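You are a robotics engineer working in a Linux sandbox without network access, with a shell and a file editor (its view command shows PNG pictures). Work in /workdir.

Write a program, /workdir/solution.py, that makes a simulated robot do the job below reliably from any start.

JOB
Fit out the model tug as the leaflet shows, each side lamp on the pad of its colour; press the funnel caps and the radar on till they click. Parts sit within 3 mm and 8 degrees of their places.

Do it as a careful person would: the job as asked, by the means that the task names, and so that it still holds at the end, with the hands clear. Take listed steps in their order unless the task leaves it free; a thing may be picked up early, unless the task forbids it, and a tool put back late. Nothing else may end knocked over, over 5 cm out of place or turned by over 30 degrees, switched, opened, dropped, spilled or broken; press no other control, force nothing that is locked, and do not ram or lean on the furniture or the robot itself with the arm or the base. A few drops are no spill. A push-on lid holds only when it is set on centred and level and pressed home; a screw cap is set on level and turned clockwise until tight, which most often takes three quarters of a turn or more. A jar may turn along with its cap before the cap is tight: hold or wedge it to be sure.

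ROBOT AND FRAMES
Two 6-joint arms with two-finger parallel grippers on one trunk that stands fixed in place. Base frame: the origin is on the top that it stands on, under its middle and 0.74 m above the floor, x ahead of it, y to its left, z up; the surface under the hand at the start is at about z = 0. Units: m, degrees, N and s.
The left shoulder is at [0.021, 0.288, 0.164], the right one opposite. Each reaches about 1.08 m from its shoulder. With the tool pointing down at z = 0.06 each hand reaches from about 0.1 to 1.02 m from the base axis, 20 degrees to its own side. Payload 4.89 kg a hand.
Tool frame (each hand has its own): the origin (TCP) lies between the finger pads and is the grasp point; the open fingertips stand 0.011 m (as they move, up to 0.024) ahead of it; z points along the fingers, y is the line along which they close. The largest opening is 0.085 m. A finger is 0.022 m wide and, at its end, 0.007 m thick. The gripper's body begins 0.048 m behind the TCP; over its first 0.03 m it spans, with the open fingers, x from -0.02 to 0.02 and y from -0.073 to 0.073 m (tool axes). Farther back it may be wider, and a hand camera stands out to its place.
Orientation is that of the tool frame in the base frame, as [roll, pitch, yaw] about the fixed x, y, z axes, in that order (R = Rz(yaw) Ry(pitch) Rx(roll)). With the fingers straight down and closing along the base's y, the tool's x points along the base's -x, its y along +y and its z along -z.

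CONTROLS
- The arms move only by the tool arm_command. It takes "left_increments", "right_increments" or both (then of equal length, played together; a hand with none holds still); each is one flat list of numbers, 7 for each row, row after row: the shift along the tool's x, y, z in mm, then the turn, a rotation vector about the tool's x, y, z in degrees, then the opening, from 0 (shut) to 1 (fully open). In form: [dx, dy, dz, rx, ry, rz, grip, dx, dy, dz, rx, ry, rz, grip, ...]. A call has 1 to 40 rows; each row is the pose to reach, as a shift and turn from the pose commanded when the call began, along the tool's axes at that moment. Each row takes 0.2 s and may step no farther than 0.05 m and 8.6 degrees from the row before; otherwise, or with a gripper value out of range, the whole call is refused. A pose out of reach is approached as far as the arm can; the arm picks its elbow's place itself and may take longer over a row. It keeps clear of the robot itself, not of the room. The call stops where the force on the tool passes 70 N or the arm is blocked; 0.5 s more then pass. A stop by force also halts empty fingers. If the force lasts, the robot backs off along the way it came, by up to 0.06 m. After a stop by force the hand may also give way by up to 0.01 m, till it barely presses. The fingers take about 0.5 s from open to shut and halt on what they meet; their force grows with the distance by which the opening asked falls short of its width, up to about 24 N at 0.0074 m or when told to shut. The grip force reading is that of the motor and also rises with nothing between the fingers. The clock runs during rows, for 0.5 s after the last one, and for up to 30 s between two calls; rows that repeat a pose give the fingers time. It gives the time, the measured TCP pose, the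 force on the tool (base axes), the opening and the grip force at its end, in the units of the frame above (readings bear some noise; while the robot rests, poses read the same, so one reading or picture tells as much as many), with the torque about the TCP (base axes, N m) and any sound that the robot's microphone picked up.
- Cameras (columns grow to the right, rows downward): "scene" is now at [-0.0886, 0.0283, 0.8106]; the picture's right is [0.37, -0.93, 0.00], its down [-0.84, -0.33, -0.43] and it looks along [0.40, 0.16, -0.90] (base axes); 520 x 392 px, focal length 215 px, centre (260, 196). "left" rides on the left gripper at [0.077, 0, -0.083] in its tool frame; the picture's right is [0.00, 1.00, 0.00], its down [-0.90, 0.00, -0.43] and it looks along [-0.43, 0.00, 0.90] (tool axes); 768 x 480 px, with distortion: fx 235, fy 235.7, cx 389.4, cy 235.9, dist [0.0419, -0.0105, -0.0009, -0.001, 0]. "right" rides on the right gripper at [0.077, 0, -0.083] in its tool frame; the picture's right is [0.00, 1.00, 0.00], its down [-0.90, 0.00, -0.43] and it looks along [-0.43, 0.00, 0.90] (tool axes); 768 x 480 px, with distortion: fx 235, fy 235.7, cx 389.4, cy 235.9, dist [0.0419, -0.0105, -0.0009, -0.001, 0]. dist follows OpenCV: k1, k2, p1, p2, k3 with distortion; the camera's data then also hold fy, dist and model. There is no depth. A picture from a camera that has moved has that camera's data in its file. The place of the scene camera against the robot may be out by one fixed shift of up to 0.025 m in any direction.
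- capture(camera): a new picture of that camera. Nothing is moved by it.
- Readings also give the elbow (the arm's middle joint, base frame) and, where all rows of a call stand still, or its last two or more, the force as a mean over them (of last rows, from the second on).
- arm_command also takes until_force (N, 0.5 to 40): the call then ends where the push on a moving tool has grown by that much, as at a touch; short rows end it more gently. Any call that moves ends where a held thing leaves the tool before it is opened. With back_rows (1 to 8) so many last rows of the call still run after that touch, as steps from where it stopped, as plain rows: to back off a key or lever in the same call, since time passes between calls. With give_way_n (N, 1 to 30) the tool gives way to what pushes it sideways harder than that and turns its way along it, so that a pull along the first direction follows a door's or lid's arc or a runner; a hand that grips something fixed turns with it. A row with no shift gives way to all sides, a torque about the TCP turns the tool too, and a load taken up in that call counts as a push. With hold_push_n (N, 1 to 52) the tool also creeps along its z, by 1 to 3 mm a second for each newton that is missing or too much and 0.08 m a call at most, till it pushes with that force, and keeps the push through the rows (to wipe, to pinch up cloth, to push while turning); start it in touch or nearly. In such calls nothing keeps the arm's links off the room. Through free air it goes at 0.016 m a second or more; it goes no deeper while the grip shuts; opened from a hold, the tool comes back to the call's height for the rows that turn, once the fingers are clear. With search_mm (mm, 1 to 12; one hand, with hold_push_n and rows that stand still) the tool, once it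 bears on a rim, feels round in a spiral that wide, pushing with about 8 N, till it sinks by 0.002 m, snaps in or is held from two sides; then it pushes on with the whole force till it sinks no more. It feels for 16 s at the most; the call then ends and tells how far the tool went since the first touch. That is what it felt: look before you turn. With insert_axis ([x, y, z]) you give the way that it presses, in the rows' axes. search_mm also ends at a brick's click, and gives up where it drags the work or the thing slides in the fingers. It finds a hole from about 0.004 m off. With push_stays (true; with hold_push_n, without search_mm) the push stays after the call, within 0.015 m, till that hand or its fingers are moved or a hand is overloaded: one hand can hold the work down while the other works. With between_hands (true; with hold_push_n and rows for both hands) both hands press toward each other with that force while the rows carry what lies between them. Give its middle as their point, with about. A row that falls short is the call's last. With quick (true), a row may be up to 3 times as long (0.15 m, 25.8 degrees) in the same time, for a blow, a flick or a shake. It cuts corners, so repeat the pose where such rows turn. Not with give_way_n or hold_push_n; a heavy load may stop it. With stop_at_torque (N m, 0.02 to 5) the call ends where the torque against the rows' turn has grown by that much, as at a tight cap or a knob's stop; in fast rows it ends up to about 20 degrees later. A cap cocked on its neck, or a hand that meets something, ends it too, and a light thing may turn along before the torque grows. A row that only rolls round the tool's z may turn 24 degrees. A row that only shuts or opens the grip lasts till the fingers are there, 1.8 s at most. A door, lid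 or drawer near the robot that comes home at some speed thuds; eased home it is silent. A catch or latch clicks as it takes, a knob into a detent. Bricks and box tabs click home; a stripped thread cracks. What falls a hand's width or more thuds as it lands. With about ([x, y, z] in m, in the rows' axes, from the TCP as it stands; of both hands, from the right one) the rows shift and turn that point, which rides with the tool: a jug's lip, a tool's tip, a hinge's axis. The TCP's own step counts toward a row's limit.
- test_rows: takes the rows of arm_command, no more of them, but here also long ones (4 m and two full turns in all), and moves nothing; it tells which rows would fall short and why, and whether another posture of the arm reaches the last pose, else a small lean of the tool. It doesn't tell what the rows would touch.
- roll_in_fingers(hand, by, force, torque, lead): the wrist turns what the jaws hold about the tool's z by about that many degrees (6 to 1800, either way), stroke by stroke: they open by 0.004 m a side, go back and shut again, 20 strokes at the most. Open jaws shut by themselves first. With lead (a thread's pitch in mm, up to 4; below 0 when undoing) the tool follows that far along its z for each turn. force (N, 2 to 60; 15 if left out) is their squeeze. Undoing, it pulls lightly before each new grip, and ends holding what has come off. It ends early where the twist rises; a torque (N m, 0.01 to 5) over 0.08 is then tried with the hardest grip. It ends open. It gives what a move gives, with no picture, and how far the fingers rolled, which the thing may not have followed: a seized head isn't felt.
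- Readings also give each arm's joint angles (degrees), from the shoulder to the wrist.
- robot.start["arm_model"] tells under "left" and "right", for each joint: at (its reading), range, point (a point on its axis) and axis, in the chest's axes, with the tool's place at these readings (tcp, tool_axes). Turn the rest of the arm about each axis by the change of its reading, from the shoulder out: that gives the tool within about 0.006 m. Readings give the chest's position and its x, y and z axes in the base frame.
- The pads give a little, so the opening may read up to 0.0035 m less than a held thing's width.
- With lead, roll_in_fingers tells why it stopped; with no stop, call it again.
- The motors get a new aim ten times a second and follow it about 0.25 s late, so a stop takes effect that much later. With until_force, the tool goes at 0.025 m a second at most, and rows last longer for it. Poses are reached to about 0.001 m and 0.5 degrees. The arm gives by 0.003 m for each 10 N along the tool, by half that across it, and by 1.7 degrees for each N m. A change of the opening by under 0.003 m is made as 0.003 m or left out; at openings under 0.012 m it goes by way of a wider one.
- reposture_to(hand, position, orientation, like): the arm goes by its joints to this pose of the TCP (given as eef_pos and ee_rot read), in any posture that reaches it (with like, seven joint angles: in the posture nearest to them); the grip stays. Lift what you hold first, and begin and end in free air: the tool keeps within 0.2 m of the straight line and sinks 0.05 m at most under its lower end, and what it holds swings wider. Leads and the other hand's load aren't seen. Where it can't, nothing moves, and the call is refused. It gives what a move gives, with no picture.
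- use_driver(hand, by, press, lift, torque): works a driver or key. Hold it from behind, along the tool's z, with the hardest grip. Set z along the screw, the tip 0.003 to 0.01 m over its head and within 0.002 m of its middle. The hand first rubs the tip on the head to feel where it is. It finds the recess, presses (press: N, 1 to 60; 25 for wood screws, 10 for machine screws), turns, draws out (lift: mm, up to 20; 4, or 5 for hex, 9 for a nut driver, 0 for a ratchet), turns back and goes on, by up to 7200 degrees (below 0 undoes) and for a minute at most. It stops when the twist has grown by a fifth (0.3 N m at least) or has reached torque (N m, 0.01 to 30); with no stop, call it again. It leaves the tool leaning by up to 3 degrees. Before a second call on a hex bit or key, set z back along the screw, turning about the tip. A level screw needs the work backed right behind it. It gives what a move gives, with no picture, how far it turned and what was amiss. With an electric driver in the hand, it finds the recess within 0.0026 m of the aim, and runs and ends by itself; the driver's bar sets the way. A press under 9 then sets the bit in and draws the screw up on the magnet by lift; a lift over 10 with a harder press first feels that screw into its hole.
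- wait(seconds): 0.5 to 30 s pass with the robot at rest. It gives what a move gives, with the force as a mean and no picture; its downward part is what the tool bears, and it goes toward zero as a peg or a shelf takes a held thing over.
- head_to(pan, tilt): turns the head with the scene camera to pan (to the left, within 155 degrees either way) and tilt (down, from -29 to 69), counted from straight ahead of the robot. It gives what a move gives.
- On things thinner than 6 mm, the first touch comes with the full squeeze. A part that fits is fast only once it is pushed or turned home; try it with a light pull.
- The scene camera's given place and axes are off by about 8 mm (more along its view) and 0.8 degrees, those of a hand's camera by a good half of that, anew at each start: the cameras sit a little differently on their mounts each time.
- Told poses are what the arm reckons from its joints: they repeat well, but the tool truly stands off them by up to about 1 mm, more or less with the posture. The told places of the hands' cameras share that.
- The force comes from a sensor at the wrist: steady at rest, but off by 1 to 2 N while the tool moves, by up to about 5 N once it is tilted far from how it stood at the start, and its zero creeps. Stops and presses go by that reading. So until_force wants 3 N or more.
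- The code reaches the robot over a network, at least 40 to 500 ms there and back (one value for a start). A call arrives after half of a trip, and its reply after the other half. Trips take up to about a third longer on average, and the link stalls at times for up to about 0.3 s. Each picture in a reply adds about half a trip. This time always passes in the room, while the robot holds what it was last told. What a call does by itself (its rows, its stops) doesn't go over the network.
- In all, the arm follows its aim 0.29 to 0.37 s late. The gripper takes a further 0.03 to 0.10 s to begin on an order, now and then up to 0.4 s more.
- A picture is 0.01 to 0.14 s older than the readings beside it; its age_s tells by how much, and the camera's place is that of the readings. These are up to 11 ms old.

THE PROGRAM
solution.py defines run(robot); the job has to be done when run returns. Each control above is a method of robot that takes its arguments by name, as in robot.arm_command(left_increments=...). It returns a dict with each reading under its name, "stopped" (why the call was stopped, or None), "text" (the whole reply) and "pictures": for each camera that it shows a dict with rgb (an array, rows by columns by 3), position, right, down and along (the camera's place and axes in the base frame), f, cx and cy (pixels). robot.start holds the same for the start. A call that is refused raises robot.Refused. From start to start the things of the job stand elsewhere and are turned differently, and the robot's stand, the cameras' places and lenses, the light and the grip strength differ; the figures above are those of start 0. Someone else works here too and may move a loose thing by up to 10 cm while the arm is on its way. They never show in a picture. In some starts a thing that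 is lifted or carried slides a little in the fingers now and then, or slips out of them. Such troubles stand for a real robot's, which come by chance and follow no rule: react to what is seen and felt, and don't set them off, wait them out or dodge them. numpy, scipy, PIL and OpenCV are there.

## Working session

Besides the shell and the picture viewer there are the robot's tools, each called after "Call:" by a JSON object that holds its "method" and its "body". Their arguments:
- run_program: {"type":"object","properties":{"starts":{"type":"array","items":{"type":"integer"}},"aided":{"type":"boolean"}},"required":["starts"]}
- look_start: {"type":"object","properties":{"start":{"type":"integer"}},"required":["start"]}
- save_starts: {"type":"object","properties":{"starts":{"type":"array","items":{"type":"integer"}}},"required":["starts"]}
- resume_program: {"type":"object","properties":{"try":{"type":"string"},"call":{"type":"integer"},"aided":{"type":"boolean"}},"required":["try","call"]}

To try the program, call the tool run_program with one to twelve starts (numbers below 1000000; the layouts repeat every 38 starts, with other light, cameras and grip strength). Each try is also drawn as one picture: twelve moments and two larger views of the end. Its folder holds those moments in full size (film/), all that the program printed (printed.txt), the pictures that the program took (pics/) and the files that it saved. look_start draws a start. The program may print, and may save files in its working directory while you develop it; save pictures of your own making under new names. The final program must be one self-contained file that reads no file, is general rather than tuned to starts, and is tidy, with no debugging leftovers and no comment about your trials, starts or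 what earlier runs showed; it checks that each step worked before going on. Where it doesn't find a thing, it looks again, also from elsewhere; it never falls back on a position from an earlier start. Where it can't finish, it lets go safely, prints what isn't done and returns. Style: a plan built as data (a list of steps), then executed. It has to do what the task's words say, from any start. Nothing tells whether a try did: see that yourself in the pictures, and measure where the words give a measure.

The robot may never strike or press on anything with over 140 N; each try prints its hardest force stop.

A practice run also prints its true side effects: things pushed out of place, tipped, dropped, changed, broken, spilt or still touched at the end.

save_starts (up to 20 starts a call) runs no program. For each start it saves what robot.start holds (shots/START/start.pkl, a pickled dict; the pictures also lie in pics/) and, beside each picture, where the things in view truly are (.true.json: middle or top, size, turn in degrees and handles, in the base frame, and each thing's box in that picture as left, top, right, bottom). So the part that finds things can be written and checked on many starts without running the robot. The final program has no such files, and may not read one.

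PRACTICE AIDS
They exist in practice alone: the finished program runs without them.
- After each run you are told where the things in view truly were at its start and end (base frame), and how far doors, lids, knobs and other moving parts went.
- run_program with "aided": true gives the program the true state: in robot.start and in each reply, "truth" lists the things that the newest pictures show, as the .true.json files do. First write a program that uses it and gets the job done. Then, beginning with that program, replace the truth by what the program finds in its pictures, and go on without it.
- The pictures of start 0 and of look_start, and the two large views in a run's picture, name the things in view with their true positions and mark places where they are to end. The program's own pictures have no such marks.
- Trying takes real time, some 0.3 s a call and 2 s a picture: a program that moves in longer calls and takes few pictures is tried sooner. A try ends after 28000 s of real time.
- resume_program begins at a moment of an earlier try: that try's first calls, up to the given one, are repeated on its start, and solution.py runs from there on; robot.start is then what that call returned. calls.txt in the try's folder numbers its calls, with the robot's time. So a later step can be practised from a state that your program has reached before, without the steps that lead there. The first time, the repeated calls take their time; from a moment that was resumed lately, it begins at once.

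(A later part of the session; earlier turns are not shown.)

```bash
cd /workdir; ls; wc -l src/*.py tmp/*.py
```

```text
data
lib0.py
pics
runs
shots
solution.py
src
start0
tmp
   83 src/a_base.py
   60 src/b_kin.py
   50 src/c_paints.py
  122 src/c_shapes.py
   33 src/d_hand.py
   68 src/d_parts.py
  179 src/e_vision.py
   89 src/f_search.py
  121 src/g_world.py
   80 tmp/ba.py
   45 tmp/collect.py
   20 tmp/crops.py
    9 tmp/det.py
   22 tmp/em.py
   19 tmp/leaf.py
   73 tmp/lib.py
  117 tmp/measure.py
   22 tmp/pads.py
   13 tmp/room.py
    8 tmp/t.py
    6 tmp/truth.py
   37 tmp/xlib.py
 1276 total
```

```bash
cd /workdir; cat src/a_base.py src/b_kin.py src/c_paints.py src/c_shapes.py
```

```text
import itertools
from dataclasses import dataclass, field
from functools import cached_property, lru_cache

import cv2
import numpy as np
from scipy import ndimage
from scipy.optimize import least_squares
from scipy.spatial import ConvexHull
from scipy.spatial.transform import Rotation

MM = 0.001
UP = np.array([0.0, 0.0, 1.0])


# ---------------------------------------------------------------- poses (4 x 4 matrices)

def pose(position=(0, 0, 0), rotation=np.eye(3)):
    T = np.eye(4)
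    T[:3, :3], T[:3, 3] = rotation, position
    return T


def rot(axis, degrees):
    """The turn about the x, y or z axis."""
    c, s = np.cos(np.radians(degrees)), np.sin(np.radians(degrees))
    return np.array({"x": [[1, 0, 0], [0, c, -s], [0, s, c]],
                     "y": [[c, 0, s], [0, 1, 0], [-s, 0, c]],
                     "z": [[c, -s, 0], [s, c, 0], [0, 0, 1]]}[axis], float)


def turn(axis, degrees):
    return pose(rotation=rot(axis, degrees))


def inverse(T):
    return pose(-T[:3, :3].T @ T[:3, 3], T[:3, :3].T)


def apply(T, points):
    return np.asarray(points) @ T[:3, :3].T + T[:3, 3]


def shifted(T, shift):
    return pose(T[:3, 3] + shift, T[:3, :3])


def rotvec(R):
    return Rotation.from_matrix(R).as_rotvec()


def from_rotvec(v):
    return cv2.Rodrigues(np.asarray(v, float))[0]


def unit(v):
    return v / np.maximum(np.linalg.norm(v, axis=-1, keepdims=True), 1e-12)


def angle_between(a, b):
    return np.degrees(np.arccos(np.clip(unit(a) @ unit(b), -1, 1)))


def distance(A, B):
    return np.linalg.norm(A[:3, 3] - B[:3, 3])


def heading(v):
    return np.degrees(np.arctan2(v[1], v[0]))


def wrap(degrees):
    return (degrees + 180) % 360 - 180


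def between(A, B, t):
    """The pose at the fraction t of the straight way from A to B."""
    return pose((1 - t) * A[:3, 3] + t * B[:3, 3], A[:3, :3] @ from_rotvec(t * rotvec(A[:3, :3].T @ B[:3, :3])))


def tool_down(position, yaw=0.0, lean=0.0, roll=0.0):
    """A tool pose with the fingers down and the camera behind them, seen along yaw; lean swings them to the camera's side."""
    return pose(position, rot("z", yaw) @ rot("y", lean) @ rot("x", roll) @ np.diag([-1.0, 1.0, -1.0]))


# ---------------------------------------------------------------- the arms' kinematics

SIDES = {"left": 1, "right": -1}
BASE_XY, SHOULDER_Z = np.array([0.06, 0.42]), 0.164
UPPER_ARM, FOREARM, WRIST_OFFSET, WRIST_LINK, HAND_LENGTH = 0.425, 0.392, 0.134, 0.1, 0.242
JOINT_LOW = np.array([-60, -60, 12, -60, 15, -168])
JOINT_HIGH = np.array([110, 100, 160, 265, 165, 168])
PARK_JOINTS = np.array([40.0, -5.0, 35.0, 30.0, 90.0, 40.0])


def mirrored(T, side):
    """The right arm is the mirror image of the left one."""
    M = np.diag([1.0, side, 1.0, 1.0])
    return M @ T @ M


def arm_frames(q):
    """The left arm's joint centres, from the base out, and its tool pose at the joint angles q."""
    q1, q2, q3, q4, q5, q6 = np.radians(q)
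    ahead, across = np.array([np.cos(q1), -np.sin(q1), 0]), np.array([np.sin(q1), np.cos(q1), 0])
    top = np.array([*BASE_XY, SHOULDER_Z])
    elbow = top + UPPER_ARM * (np.sin(q2) * ahead + np.cos(q2) * UP)
    wrist = elbow + FOREARM * (np.sin(q2 + q3) * ahead + np.cos(q2 + q3) * UP)
    pitch = q4 - q2 - q3
    link = np.cos(pitch) * ahead + np.sin(pitch) * UP
    z = np.sin(q5) * np.cross(across, link) - np.cos(q5) * across
    x = -np.cos(q6) * link + np.sin(q6) * np.cross(z, link)
    flange = wrist - WRIST_OFFSET * across + WRIST_LINK * link
    tool = pose(flange + HAND_LENGTH * z, np.c_[x, np.cross(z, x), z])
    inward = -WRIST_OFFSET * across
    return np.array([top, top + inward, elbow + inward, elbow, wrist, wrist + inward, flange]), tool


def forward(q, side):
    return mirrored(arm_frames(q)[1], side)


def joints_for(T, side):
    """The joint angles (elbow up, wrist ahead) that give the tool pose T, or None."""
    T = mirrored(T, side)
    x, z = T[:3, 0], T[:3, 2]
    flange = T[:3, 3] - HAND_LENGTH * z - [*BASE_XY, SHOULDER_Z]
    radius = np.hypot(*flange[:2])
    if radius < WRIST_OFFSET + 0.03:
        return None
    q1 = -np.arctan2(flange[1], flange[0]) - np.arcsin(WRIST_OFFSET / radius)
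    ahead, across = np.array([np.cos(q1), -np.sin(q1), 0]), np.array([np.sin(q1), np.cos(q1), 0])
    link = unit(np.cross(z, across))
    wrist = flange - WRIST_LINK * link
    out, high = wrist @ ahead, wrist[2]
    bend = (out ** 2 + high ** 2 - UPPER_ARM ** 2 - FOREARM ** 2) / (2 * UPPER_ARM * FOREARM)
    if abs(bend) > 1:
        return None
    q3 = np.arccos(bend)
    q2 = np.arctan2(out, high) - np.arctan2(FOREARM * np.sin(q3), UPPER_ARM + FOREARM * np.cos(q3))
    q = np.degrees([q1, q2, q3, q2 + q3 + np.arctan2(link[2], link @ ahead), np.arccos(-z @ across),
                    np.arctan2(x @ np.cross(z, link), -x @ link)])
    return q if np.all(q >= JOINT_LOW) and np.all(q <= JOINT_HIGH) else None


# ---------------------------------------------------------------- colours

# How each paint looks from shade to full light: red, green, blue and the spread of its hue in per cent.
PAINTS = {
    "mat": [(24, 46, 42, 4), (50, 84, 72, 3.5), (80, 123, 99, 3.5), (105, 158, 127, 3.5)],
    "table": [(26, 22, 16, 5), (53, 44, 32, 6), (100, 76, 53, 4), (140, 102, 68, 3.5), (175, 138, 103, 3.5)],
    "deck": [(70, 60, 40, 6), (106, 85, 58, 5), (171, 130, 80, 4), (205, 168, 114, 4)],
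    "peg": [(70, 50, 25, 12), (130, 98, 56, 6), (185, 155, 105, 5)],
    "rope": [(88, 79, 59, 5), (166, 142, 100, 4)],
    "black": [(10, 14, 12, 7), (37, 39, 40, 5), (75, 73, 72, 4)],
    "slate": [(31, 37, 39, 6), (60, 66, 70, 5), (110, 113, 116, 4)],
    "white": [(65, 76, 70, 5), (115, 117, 107, 5), (206, 199, 185, 4)],
    "cream": [(50, 60, 46, 6), (101, 101, 76, 5), (211, 202, 172, 4)],
    "red": [(49, 19, 11, 16), (138, 40, 32, 10), (185, 77, 68, 10)],
    "orange": [(58, 30, 13, 9), (105, 44, 15, 8), (202, 98, 46, 12)],
    "yellow": [(55, 48, 14, 11), (100, 74, 18, 13), (208, 168, 71, 11)],
    "brass": [(55, 50, 15, 13), (108, 83, 22, 10), (200, 165, 65, 13)],
    "green": [(7, 34, 16, 12), (14, 70, 30, 16)],
    "blue": [(18, 32, 62, 10), (45, 70, 116, 9), (80, 105, 160, 8)],
}
PAINT_INDEX = {name: i for i, name in enumerate(PAINTS)}
LEVELS, DARKEST, BRIGHTEST = 64, np.log(20), np.log(275)
UNSEEN = LEVELS ** 3


def colour_codes(rgb):
    level = ((np.log(np.clip(rgb, 0, 255) + 20) - DARKEST) / (BRIGHTEST - DARKEST) * (LEVELS - 1) + 0.5).astype(np.int32)
    return (level[..., 0] * LEVELS + level[..., 1]) * LEVELS + level[..., 2]


@lru_cache(maxsize=None)
def likeness_table():
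    """For each paint and colour code, from 0 to 1: how much likelier that paint is than the surroundings."""
    r, g, b = np.meshgrid(*[np.linspace(DARKEST, BRIGHTEST, LEVELS, dtype=np.float32)] * 3, indexing="ij")
    density = np.zeros((len(PAINTS), LEVELS ** 3), np.float32)
    for row, swatches in zip(density, PAINTS.values()):
        for *rgb, spread in swatches:
            dr, dg, db = (channel.ravel() - np.log(value + 20) for channel, value in zip((r, g, b), rgb))
            hue = ((dr - dg) ** 2 + (db - dg) ** 2) / (spread / 100) ** 2
            row += (1 + hue / 12) ** -7 * np.exp(-((dr + dg + db) / 3) ** 2 / 0.15) / (spread / 100) ** 2 / len(swatches)
    ground = density[PAINT_INDEX["mat"]] + density[PAINT_INDEX["table"]]
    likeness = density / (density + 0.5 * ground + 0.02 * density.sum(axis=0) + 0.3)
    return np.c_[likeness, np.full(len(PAINTS), 0.5, np.float32)]


@lru_cache(maxsize=None)
def shape_likeness(shape):
    return likeness_table()[shape.probes[2]].max(axis=0)


# ---------------------------------------------------------------- shapes, made of convex pieces (given in mm)

class Solid:
    """A convex piece of one paint. A plain piece hides and hinders, but its edges are not looked for."""

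    def __init__(self, paint, corners, plain=False):
        self.paint, self.corners, self.plain = PAINT_INDEX[paint], np.array(corners, float) * MM, plain
        self.hull = ConvexHull(self.corners)
        self.planes = np.unique(self.hull.equations.round(7), axis=0)
        self.centre = (self.corners.min(0) + self.corners.max(0)) / 2
        self.radius = np.linalg.norm(self.corners - self.centre, axis=1).max()

    def depth(self, points):
        """How far the points lie inside."""
        return -(points @ self.planes[:, :3].T + self.planes[:, 3]).max(axis=1)

    def hides(self, points, eye):
        """Whether the sight lines from the points to the eye pass through this piece."""
        start = points @ self.planes[:, :3].T + self.planes[:, 3] + 0.05 * MM
        change = self.planes[:, :3] @ eye + self.planes[:, 3] - start
        crossing = -start / np.where(change == 0, 1e-12, change)
        return np.where(change < 0, crossing, 0).max(axis=1, initial=0) < np.where(change >= 0, crossing, 1).min(axis=1, initial=1)

    def edge_samples(self, spacing):
        """Rows of point, direction, the normals of the two faces, length and paint."""
        rows = []
        for i, (face, neighbours) in enumerate(zip(self.hull.simplices, self.hull.neighbors)):
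            for k, j in enumerate(neighbours):
                a, b = self.hull.equations[[i, j], :3]
                if j > i and a @ b < 0.9999:
                    p, q = self.corners[np.delete(face, k)]
                    length = np.linalg.norm(q - p)
                    n = max(1, round(length / spacing))
                    rows += [[*p + (q - p) * (s + 0.5) / n, *(q - p) / length, *a, *b, length / n, self.paint] for s in range(n)]
        return np.array(rows)

    def skin_samples(self, spacing):
        """Rows of point, normal and paint, spread evenly over the surface."""
        a, b, c = self.corners[self.hull.simplices].transpose(1, 0, 2)
        areas = np.cumsum(np.linalg.norm(np.cross(b - a, c - a), axis=1) / 2)
        k = np.arange(max(1, round(areas[-1] / spacing ** 2))) + 0.5
        face = np.searchsorted(areas, k * areas[-1] / len(k))
        r, s = np.sqrt(k * 0.7548777 % 1)[:, None], (k * 0.5698403 % 1)[:, None]
        points = (1 - r) * a[face] + r * ((1 - s) * b[face] + s * c[face])
        return np.c_[points, self.hull.equations[face, :3], np.full(len(k), self.paint)]


class Shape:
    def __init__(self, solids, spacing=1.5):
        self.solids, self.spacing = solids, spacing * MM
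        self.corners = np.vstack([solid.corners for solid in solids])
        self.centre = (self.corners.min(0) + self.corners.max(0)) / 2
        self.radius = np.linalg.norm(self.corners - self.centre, axis=1).max()

    def exposed(self, rows, lift=0):
        return rows[np.max([solid.depth(rows[:, :3] + lift) for solid in self.solids], axis=0) < 0.02 * MM]

    @cached_property
    def edges(self):
        return self.exposed(np.vstack([solid.edge_samples(self.spacing) for solid in self.solids if not solid.plain]))

    @cached_property
    def skin(self):
        rows = np.vstack([solid.skin_samples(self.spacing) for solid in self.solids])
        return self.exposed(rows, 0.1 * MM * rows[:, 3:6])

    @cached_property
    def rests(self):
        """The directions that point up in the poses in which the shape can lie, upright first."""
        hull, middle = ConvexHull(self.corners), self.skin[:, :3].mean(axis=0)
        normals, heights = hull.equations[:, :3], -hull.equations[:, :3] @ middle - hull.equations[:, 3]
        stable = [n for n, h in zip(normals, heights)
                  if all(np.all(normals @ (h * n + 1.2 * MM * side) <= heights + 1e-6) for side in unit(np.cross(n, np.r_[np.eye(3), -np.eye(3)])))
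                  or abs(n[2]) < 0.3 and np.all(normals @ (h * n) <= heights + 1e-6)]
        return np.vstack([UP, np.unique(-np.array(stable).round(3), axis=0)])

    @cached_property
    def probes(self):
        """Some points of the skin, edge samples of a shell just outside it, and the main paints."""
        drawn = [solid for solid in self.solids if not solid.plain]
        main = [solid for solid in drawn if solid.paint != PAINT_INDEX["peg"]]
        skin = self.skin[np.max([solid.depth(self.skin[:, :3]) for solid in drawn], axis=0) > -0.01 * MM]
        shell = Solid("mat", np.vstack([solid.corners for solid in main]) / MM).edge_samples(self.radius / 4)
        shell[:, :3] += unit(shell[:, 6:9] + shell[:, 9:12]) * (1.5 * MM + 0.03 * self.radius)
        order = np.random.default_rng(0).permutation
        shares = np.bincount(skin[:, 6].astype(int)) / len(skin)
        return np.float32(order(skin)[:240]), np.float32(order(shell)[:240]), sorted({s.paint for s in main if shares[s.paint] > 0.1})

    def hides(self, points, eye):
        hidden, sight = np.zeros(len(points), bool), unit(eye - points)
        for solid in self.solids:
            offset = solid.centre - points
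            ahead = np.maximum(np.einsum("ij,ij->i", offset, sight), 0)
            near = np.flatnonzero(~hidden & (np.einsum("ij,ij->i", offset, offset) - ahead ** 2 < solid.radius ** 2))
            if len(near):
                hidden[near] = solid.hides(points[near], eye)
        return hidden


def prism(outline, low, high):
    return [(x, y, z) for x, y in outline for z in (low, high)]


def box(xs, ys, zs):
    return list(itertools.product(xs, ys, zs))


def both_sides(half):
    return half + [(x, -y) for x, y in half]


def lathe(profile, at=(0, 0, 0), axis="z", facets=24):
    """A round piece from its (radius, height) pairs."""
    angles = np.arange(facets) * 2 * np.pi / facets
    points = np.array([(r * np.cos(a), r * np.sin(a), h) for r, h in profile for a in angles])
    return np.roll(points, "zxy".index(axis), axis=1) + at


def cylinder(diameter, low, high, **where):
    return lathe([(diameter / 2, low), (diameter / 2, high)], **where)
```

```bash
cd /workdir; cat src/d_hand.py src/d_parts.py src/e_vision.py
```

```text
# ---------------------------------------------------------------- the hand, in its tool frame

PAD_WIDTH, PAD_LENGTH, WIDEST = 0.022, 0.0375, 0.085


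def fingertip_z(opening):
    """How far the fingertips stand ahead of the TCP."""
    return np.sqrt(0.0575 ** 2 - (opening / 2 - 0.0057) ** 2) - 0.033


def link(half_width, *joints):
    """A bar of the finger linkage round its (y, z, radius) joints."""
    return [(x, y + r * np.cos(a), z + r * np.sin(a))
            for x in (-half_width, half_width) for y, z, r in joints for a in np.arange(0.5, 8) * np.pi / 4]


@lru_cache(maxsize=None)
def hand_shape(opening):
    y, tip = opening / 2 / MM, fingertip_z(opening) / MM
    inner, outer = (y + 7.5, tip - 44.5), (y + 25.5, tip - 51)
    crank = np.arctan2(inner[1] + 77.5, inner[0] - 13.2) - 0.99
    knuckle = (30.6 + 31.7 * np.cos(crank), -83.5 + 31.7 * np.sin(crank))
    pad = [(s * x, tip - z) for s in (-1, 1) for x, z in ((11, 37.5), (11, 4), (9.8, 1.2), (7, 0))]
    finger = [("black", [(x, y + t, z) for x, z in pad for t in (0, 7.5)]),
              ("black", box((-7.5, 7.5), (y + 7, y + 13), (tip - 5, tip - 40)) + link(7.5, (*inner, 6), (*outer, 6.5))),
              ("black", link(19.5, (*inner, 6.5), (13.2, -77.5, 6.5))),
              ("black", link(13.5, (*outer, 6), (*knuckle, 6.5))),
              ("black", link(13.5, (*knuckle, 6.5), (30.6, -83.5, 8)))]
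    solids = [Solid(paint, np.array(corners) * (1, side, 1)) for side in (-1, 1) for paint, corners in finger]
    body = [*box((-15, 15), (-20, 20), (-48, -50)), *box((-22, 22), (-30, 30), (-70, -90)), *cylinder(76, -150, -100, facets=12)]
    return Shape(solids + [Solid("black", body)], 3)


# ---------------------------------------------------------------- the kit: origins at the foot, x toward the bow, z up

PEG_HEIGHT, MAT_HEIGHT, DECK_HEIGHT = 0.009, 0.008, 0.066


def pegs(z, height, places=((0, 0),)):
    return [Solid("peg", lathe([(3, 0), (3, height - 1.6), (1.8, height)], at=(x, y, z), facets=16)) for x, y in places]


def hull_shape():
    deck = np.array(both_sides([(-167.5, 21.5), (-160.7, 34.5), (-143.3, 44.7), (-115, 48), (-50, 51.5), (40, 51.5),
                                (82.5, 47.5), (115, 40.2), (143.8, 26.2), (160.6, 12.5), (167.5, 3)]))
    places = both_sides([(-148, 22), (-112, 16), (-66, 10), (108, 27)]) + [(-18, 0), (62, 0), (140, 0)]
    return Shape([Solid("deck", prism(deck, 65.7, 66)), *pegs(66, 9, places),
                  Solid("slate", prism(deck * (1.024, 1.058), 58, 65.7) + prism(deck * (0.85, 0.6), 12, 13), plain=True),
                  Solid("black", box((-135, 135), (-45, 45), (0, 12)), plain=True)], 2.5)


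def boat_shape():
    hull = np.array(both_sides([(12, 15.5), (8.3, 26.3), (0, 33), (-8.3, 26.3), (-12, 15.5)]))
    return Shape([Solid("orange", prism(hull, 0, 15.7)), Solid("white", prism(hull - 1.7 * unit(hull * (1, 0.2)), 15.7, 17.8))])


def lamp_shape(colour):
    return Shape([Solid(colour, cylinder(12.8, 0, 16)), Solid("brass", lathe([(6.4, 16), (6.4, 17), (3, 20)]))], 1.2)


def pads_shape(opening):
    """The finger pads as their own camera sees them."""
    y, tip = opening / 2 / MM, fingertip_z(opening) / MM + 0.1
    face = [(side * x, tip - z) for side in (-1, 1) for x, z in ((10.8, 37.2), (10.8, 4.1), (9.6, 1.2), (6.7, 0))]
    layers = [Solid(paint, [(x, side * (y + t), z) for x, z in face for t in span])
              for side in (-1, 1) for paint, span in (("black", (0, 1.6)), ("slate", (1.6, 6.8)))]
    return Shape(layers + [Solid("black", box((-11, 9), (side * (y + 0.5), side * (y + 8)), (tip - 42, tip - 20)), plain=True)
                           for side in (-1, 1)], 0.7)


SHAPES = {
    "mat": Shape([Solid("mat", box((-140, 140), (-390, 390), (0, 8)))], 6),
    "leaflet": Shape([Solid("white", [(x, y, z) for x, z in ((0, 1), (135, 265), (135.3, 264.8)) for y in (-210, 210)]),
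                      Solid("slate", [(x, y, z) for x, z in ((1, 0), (137, 263), (193, 0)) for y in (-208, 208)], plain=True)], 6),
    "hull": hull_shape(),
    "deckhouse": Shape([Solid("white", prism(both_sides([(-59, 23), (-53, 29), (53, 29), (59, 23)]), 0, 27.8)),
                        *pegs(27.8, 9, [(-38, 15), (-38, -15), (16, 0), (42, 0)])], 2),
    "roof": Shape([Solid("orange", prism(both_sides([(-30, 29), (14, 29), (32, 13)]), 0, 11.8)),
                   Solid("red", cylinder(14.6, 11.8, 12, at=(0, 21, 0))), Solid("green", cylinder(14.6, 11.8, 12, at=(0, -21, 0))),
                   *pegs(11.8, 9, [(-19, 0), (21, 0), (0, 21), (0, -21)])]),
    "wheelhouse": Shape([Solid("cream", prism(both_sides([(-24, 23), (14, 23), (25, 12)]), 0, 29.8)),
                         *pegs(29.8, 8, [(-12, 0), (12, 0)])]),
    "work boat": boat_shape(),
    "winch": Shape([Solid("slate", prism(both_sides([(-14, 19), (-12, 21), (12, 21), (14, 19)]), 0, 12.2)),
                    *(Solid("slate", box((-9.5, 9.5), (side * 15.2, side * 18.6), (12.2, 31.3))) for side in (-1, 1)),
                    Solid("rope", cylinder(15, -15.2, 15.2, at=(0, 0, 22.6), axis="y"))]),
    "funnel": Shape([Solid("yellow", cylinder(22, 0, 39.7)), Solid("red", cylinder(22.2, 25.8, 32.5)), *pegs(39.7, 8)]),
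    "capstan": Shape([Solid("red", cylinder(17.6, 0, 17)), Solid("red", lathe([(7.8, 17), (11.1, 22.7), (6, 24.3), (0, 25)]))]),
    "mast": Shape([Solid("white", cylinder(17.3, 0, 15.3)), Solid("white", lathe([(5.8, 15.3), (4.7, 52)])),
                   Solid("white", cylinder(18.2, 52, 55)), *pegs(55, 7.5)]),
    "radar": Shape([Solid("slate", cylinder(16, 0, 13)), Solid("blue", box((-4.5, 4.5), (-19, 19), (13, 20)))], 1.2),
    "funnel cap": Shape([Solid("black", cylinder(22.8, 0, 11.8)), Solid("black", cylinder(10, 11.8, 15.9))], 1.2),
    "searchlight": Shape([Solid("brass", cylinder(13.8, 0, 13.3)),
                          Solid("brass", lathe([(4.9, -6.4), (6.9, -3.2), (6.9, 6.4)], at=(0, 0, 19.6), axis="x")),
                          Solid("white", cylinder(12.2, 6.4, 6.9, at=(0, 0, 19.6), axis="x"))], 1.2),
    "bollard": Shape([Solid("black", cylinder(12.6, 0, 16)), Solid("black", lathe([(6.3, 16), (8, 18.5), (5.1, 19.5), (0, 20)]))], 1.2),
    "red lamp": lamp_shape("red"),
    "green lamp": lamp_shape("green"),
}


# ---------------------------------------------------------------- pictures

@dataclass(eq=False)
class Body:
    """A shape at a pose: in the base frame, or in the tool frame while it rides with a hand."""
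    name: str
    shape: Shape
    pose: np.ndarray
    rides: bool = False

    @property
    def centre(self):
        return apply(self.pose, self.shape.centre)


class Camera:
    """A hand's camera; its pictures are straightened to those of a pinhole."""

    def __init__(self, picture, tool):
        self.middle, self.size = np.array([picture["cx"], picture["cy"]], np.float32), np.array(picture["rgb"].shape[1::-1])
        self.focus = np.float32(1.045 * picture["f"])
        told, wanted = (np.array([[fx, 0, picture["cx"]], [0, fy, picture["cy"]], [0, 0, 1]])
                        for fx, fy in ((picture["f"], picture["fy"]), (self.focus, self.focus)))
        self.maps = cv2.initUndistortRectifyMap(told, np.array(picture["dist"]), None, wanted, tuple(self.size), cv2.CV_32FC1)
        self.mount = inverse(tool) @ pose(picture["position"], np.c_[picture["right"], picture["down"], picture["along"]])

    def straighten(self, rgb):
        return cv2.remap(rgb, *self.maps, cv2.INTER_CUBIC, borderMode=cv2.BORDER_REPLICATE)

    def project(self, points):
        return points[..., :2] * (self.focus / np.maximum(points[..., 2:], 0.001)) + self.middle

    def frames(self, pixels, margin=4):
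        return np.all((pixels > margin) & (pixels < self.size - 1 - margin), axis=-1)


class View:
    """A picture of a hand's camera, with the pose of that hand and the bodies that rode with it."""

    def __init__(self, rgb, camera, tool, riders):
        self.rgb, self.camera, self.tool, self.riders = rgb, camera, tool, riders
        self.smooth = cv2.GaussianBlur(rgb.astype(np.float32), (0, 0), 0.6)
        self.codes = colour_codes(self.smooth)

    @property
    def pose(self):
        return self.tool @ self.camera.mount

    def seen(self, body):
        """The body's pose in the camera's frame."""
        return inverse(self.camera.mount if body.rides else self.pose) @ body.pose

    def hidden(self, points, bodies):
        """Which of these points of the camera's frame lie behind one of the bodies."""
        hidden, sight = np.zeros(len(points), bool), unit(points)
        for body in [*self.riders, *bodies]:
            T = self.seen(body)
            centre = apply(T, body.shape.centre)
            near = np.flatnonzero(~hidden & (centre @ centre - (sight @ centre) ** 2 < body.shape.radius ** 2))
            if len(near):
                back = inverse(T)
                hidden[near] = body.shape.hides(apply(back, points[near]), back[:3, 3])
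        return hidden

    def window(self, centre, radius, bodies):
        """The colour codes round a place, blanked where something stands before it."""
        point = apply(inverse(self.pose), centre)
        half = 1.2 * radius * self.camera.focus * np.linalg.norm(point) / max(point[2], 0.03) ** 2
        low, high = (np.clip(self.camera.project(point) + side * half, 2, self.camera.size - 2).astype(int) for side in (-1, 1))
        codes = np.full(self.codes.shape, UNSEEN, np.int32)
        if np.all(high > low):
            u, v = np.meshgrid(*(np.linspace(a, b, 48) for a, b in zip(low, high)))
            rays = unit(np.c_[(np.c_[u.ravel(), v.ravel()] - self.camera.middle) / self.camera.focus, np.ones(u.size)])
            hidden = self.hidden(rays * max(np.linalg.norm(point) - 0.5 * radius, 0.15 * (radius > 0.1)), bodies).reshape(u.shape)
            hidden = cv2.resize(cv2.dilate(hidden.astype(np.uint8), None), tuple(high - low), interpolation=cv2.INTER_NEAREST)
            area = np.s_[low[1]:high[1], low[0]:high[0]]
            codes[area] = np.where(hidden, UNSEEN, self.codes[area])
        return codes

    def outline(self, body, bodies):
        """The body's edge samples in sight: points, pixels, outward directions, lengths in pixels, paints, and which are creases."""
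        T, edges = self.seen(body), body.shape.edges
        sight = inverse(T)[:3, 3] - edges[:, :3]
        a, b = edges[:, 6:9], edges[:, 9:12]
        sees_a, sees_b = np.einsum("ij,ij->i", sight, a) > 0, np.einsum("ij,ij->i", sight, b) > 0
        crease = sees_a & sees_b & (np.einsum("ij,ij->i", a, b) < 0.8)
        rows = np.flatnonzero((sees_a != sees_b) | crease)
        points = apply(T, edges[rows, :3])
        framed = self.camera.frames(self.camera.project(points)) & (points[:, 2] > 0.02)
        rows = rows[framed][~self.hidden(points[framed], [body, *(other for other in bodies if other is not body)])]
        edges = edges[rows]
        pixels, ahead, outside = (self.camera.project(apply(T, edges[:, :3] + 0.1 * MM * step))
                                  for step in (0, edges[:, 3:6], edges[:, 6:9] + edges[:, 9:12]))
        along = (ahead - pixels) / (0.1 * MM)
        across = unit(along[:, ::-1] * [1, -1])
        across *= np.where(np.einsum("ij,ij->i", across, outside - pixels) < 0, -1, 1)[:, None]
        return edges[:, :3], pixels, across, np.linalg.norm(along, axis=1) * edges[:, 12], edges[:, 13].astype(int), crease[rows]

    def find_edges(self, body, bodies, reach):
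        """For the body's edge samples, the likeliest step in colour within reach pixels: points, pixels, directions, weights, most weight."""
        points, pixels, across, lengths, paints, crease = self.outline(body, bodies)
        if len(points) == 0:
            return points, pixels, across, lengths, 0
        steps = np.arange(-np.ceil(2 * reach) - 4, np.ceil(2 * reach) + 5) / 2
        where = (pixels[:, None] + steps[:, None] * across[:, None]).astype(np.float32)
        colours = np.maximum(cv2.remap(self.smooth, where, None, cv2.INTER_CUBIC, borderMode=cv2.BORDER_REPLICATE), 0)
        contrast = np.linalg.norm(colours[:, 2:] - colours[:, :-2], axis=2)
        before, peak, after = contrast[:, 2:-4], contrast[:, 3:-3], contrast[:, 4:-2]
        likeness = likeness_table()[paints[:, None], colour_codes(colours)]
        inside, outside = likeness[:, 1:-7], likeness[:, 7:-1]
        fitting = np.where(crease[:, None], 0.6 * np.minimum(inside, outside) + 0.1, (inside + 0.05) / (inside + 0.7 * outside + 0.25))
        strength = fitting * peak ** 2 / (peak ** 2 + 20 + 0.3 * colours[:, 4:-4].mean(axis=2)) * (peak >= before) * (peak >= after)
        merit = strength * peak ** 0.3 * np.exp(-1.5 * (steps[4:-4] / reach) ** 2)
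        best = np.arange(len(points)), merit.argmax(axis=1)
        summit = (before - after)[best] / np.minimum((before - 2 * peak + after)[best], -1e-6)
        offset = steps[4:-4][best[1]] + 0.25 * np.clip(summit, -1, 1)
        return points, pixels + offset[:, None] * across, across, strength[best] * np.minimum(lengths, 3), np.minimum(lengths, 3).sum()


# ---------------------------------------------------------------- fitting shapes to edges

class Unknown:
    """A rigid move of some bodies, or of a camera on its mount, about a frame; slack is its spread in mm and degrees."""

    def __init__(self, movers, frame, slack):
        self.movers, self.frame, self.start = movers, frame, frame
        self.slack = np.r_[np.array(slack[:3]) * MM, np.radians(slack[3:])]

    @property
    def moved(self):
        change = inverse(self.start) @ self.frame
        return np.r_[change[:3, 3], rotvec(change[:3, :3])]

    def move(self, step):
        frame = self.frame @ pose(step[:3], from_rotvec(step[3:]))
        change, self.frame = frame @ inverse(self.frame), frame
        for mover in self.movers:
            if isinstance(mover, Camera):
                mover.mount = change @ mover.mount
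            else:
                mover.pose = change @ mover.pose

    def influence(self, view, body, points, gradients):
        """How the six parts of the move change residuals with these gradients at these points of the camera's frame."""
        if view.camera in self.movers:
            frame, sign = inverse(view.camera.mount) @ self.frame, -1
        elif body in self.movers:
            frame, sign = inverse(view.camera.mount if body.rides else view.pose) @ self.frame, 1
        else:
            return np.zeros((len(points), 6))
        gradients = sign * gradients @ frame[:3, :3]
        return np.c_[gradients, np.cross(apply(inverse(frame), points), gradients)]


def fit(unknowns, sightings, bodies, reaches=(4, 2.5, 1.5), weigh=None):
    """Makes the unknown moves that lay the edges of each (view, body) on its picture's. Returns the share of edges found."""
    slack = np.concatenate([unknown.slack for unknown in unknowns])
    for reach in reaches:
        matches = [(view, body, *view.find_edges(body, bodies, reach)) for view, body in sightings]
        for tolerance in reach * np.array([0.6, 0.4, 0.3]):
            H = np.diag(1 / slack ** 2)
            g = np.concatenate([unknown.moved for unknown in unknowns]) / slack ** 2
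            found = 0
            for view, body, local, pixels, across, weights, _ in matches:
                points = apply(view.seen(body), local)
                errors = np.einsum("ij,ij->i", view.camera.project(points) - pixels, across)
                gradients = across * view.camera.focus / points[:, 2:]
                gradients = np.c_[gradients, -np.einsum("ij,ij->i", gradients, points[:, :2]) / points[:, 2]]
                J = np.hstack([unknown.influence(view, body, points, gradients) for unknown in unknowns])
                weights = weights / (1 + (errors / tolerance) ** 2) ** 2
                found += weights.sum()
                if weigh:
                    weights = weights * weigh(body, local)
                H, g = H + J.T @ (J * weights[:, None]), g + J.T @ (errors * weights)
            for unknown, step in zip(unknowns, np.linalg.solve(H, -g).reshape(-1, 6)):
                unknown.move(step)
    return found / (sum(match[-1] for match in matches) + 10)
```

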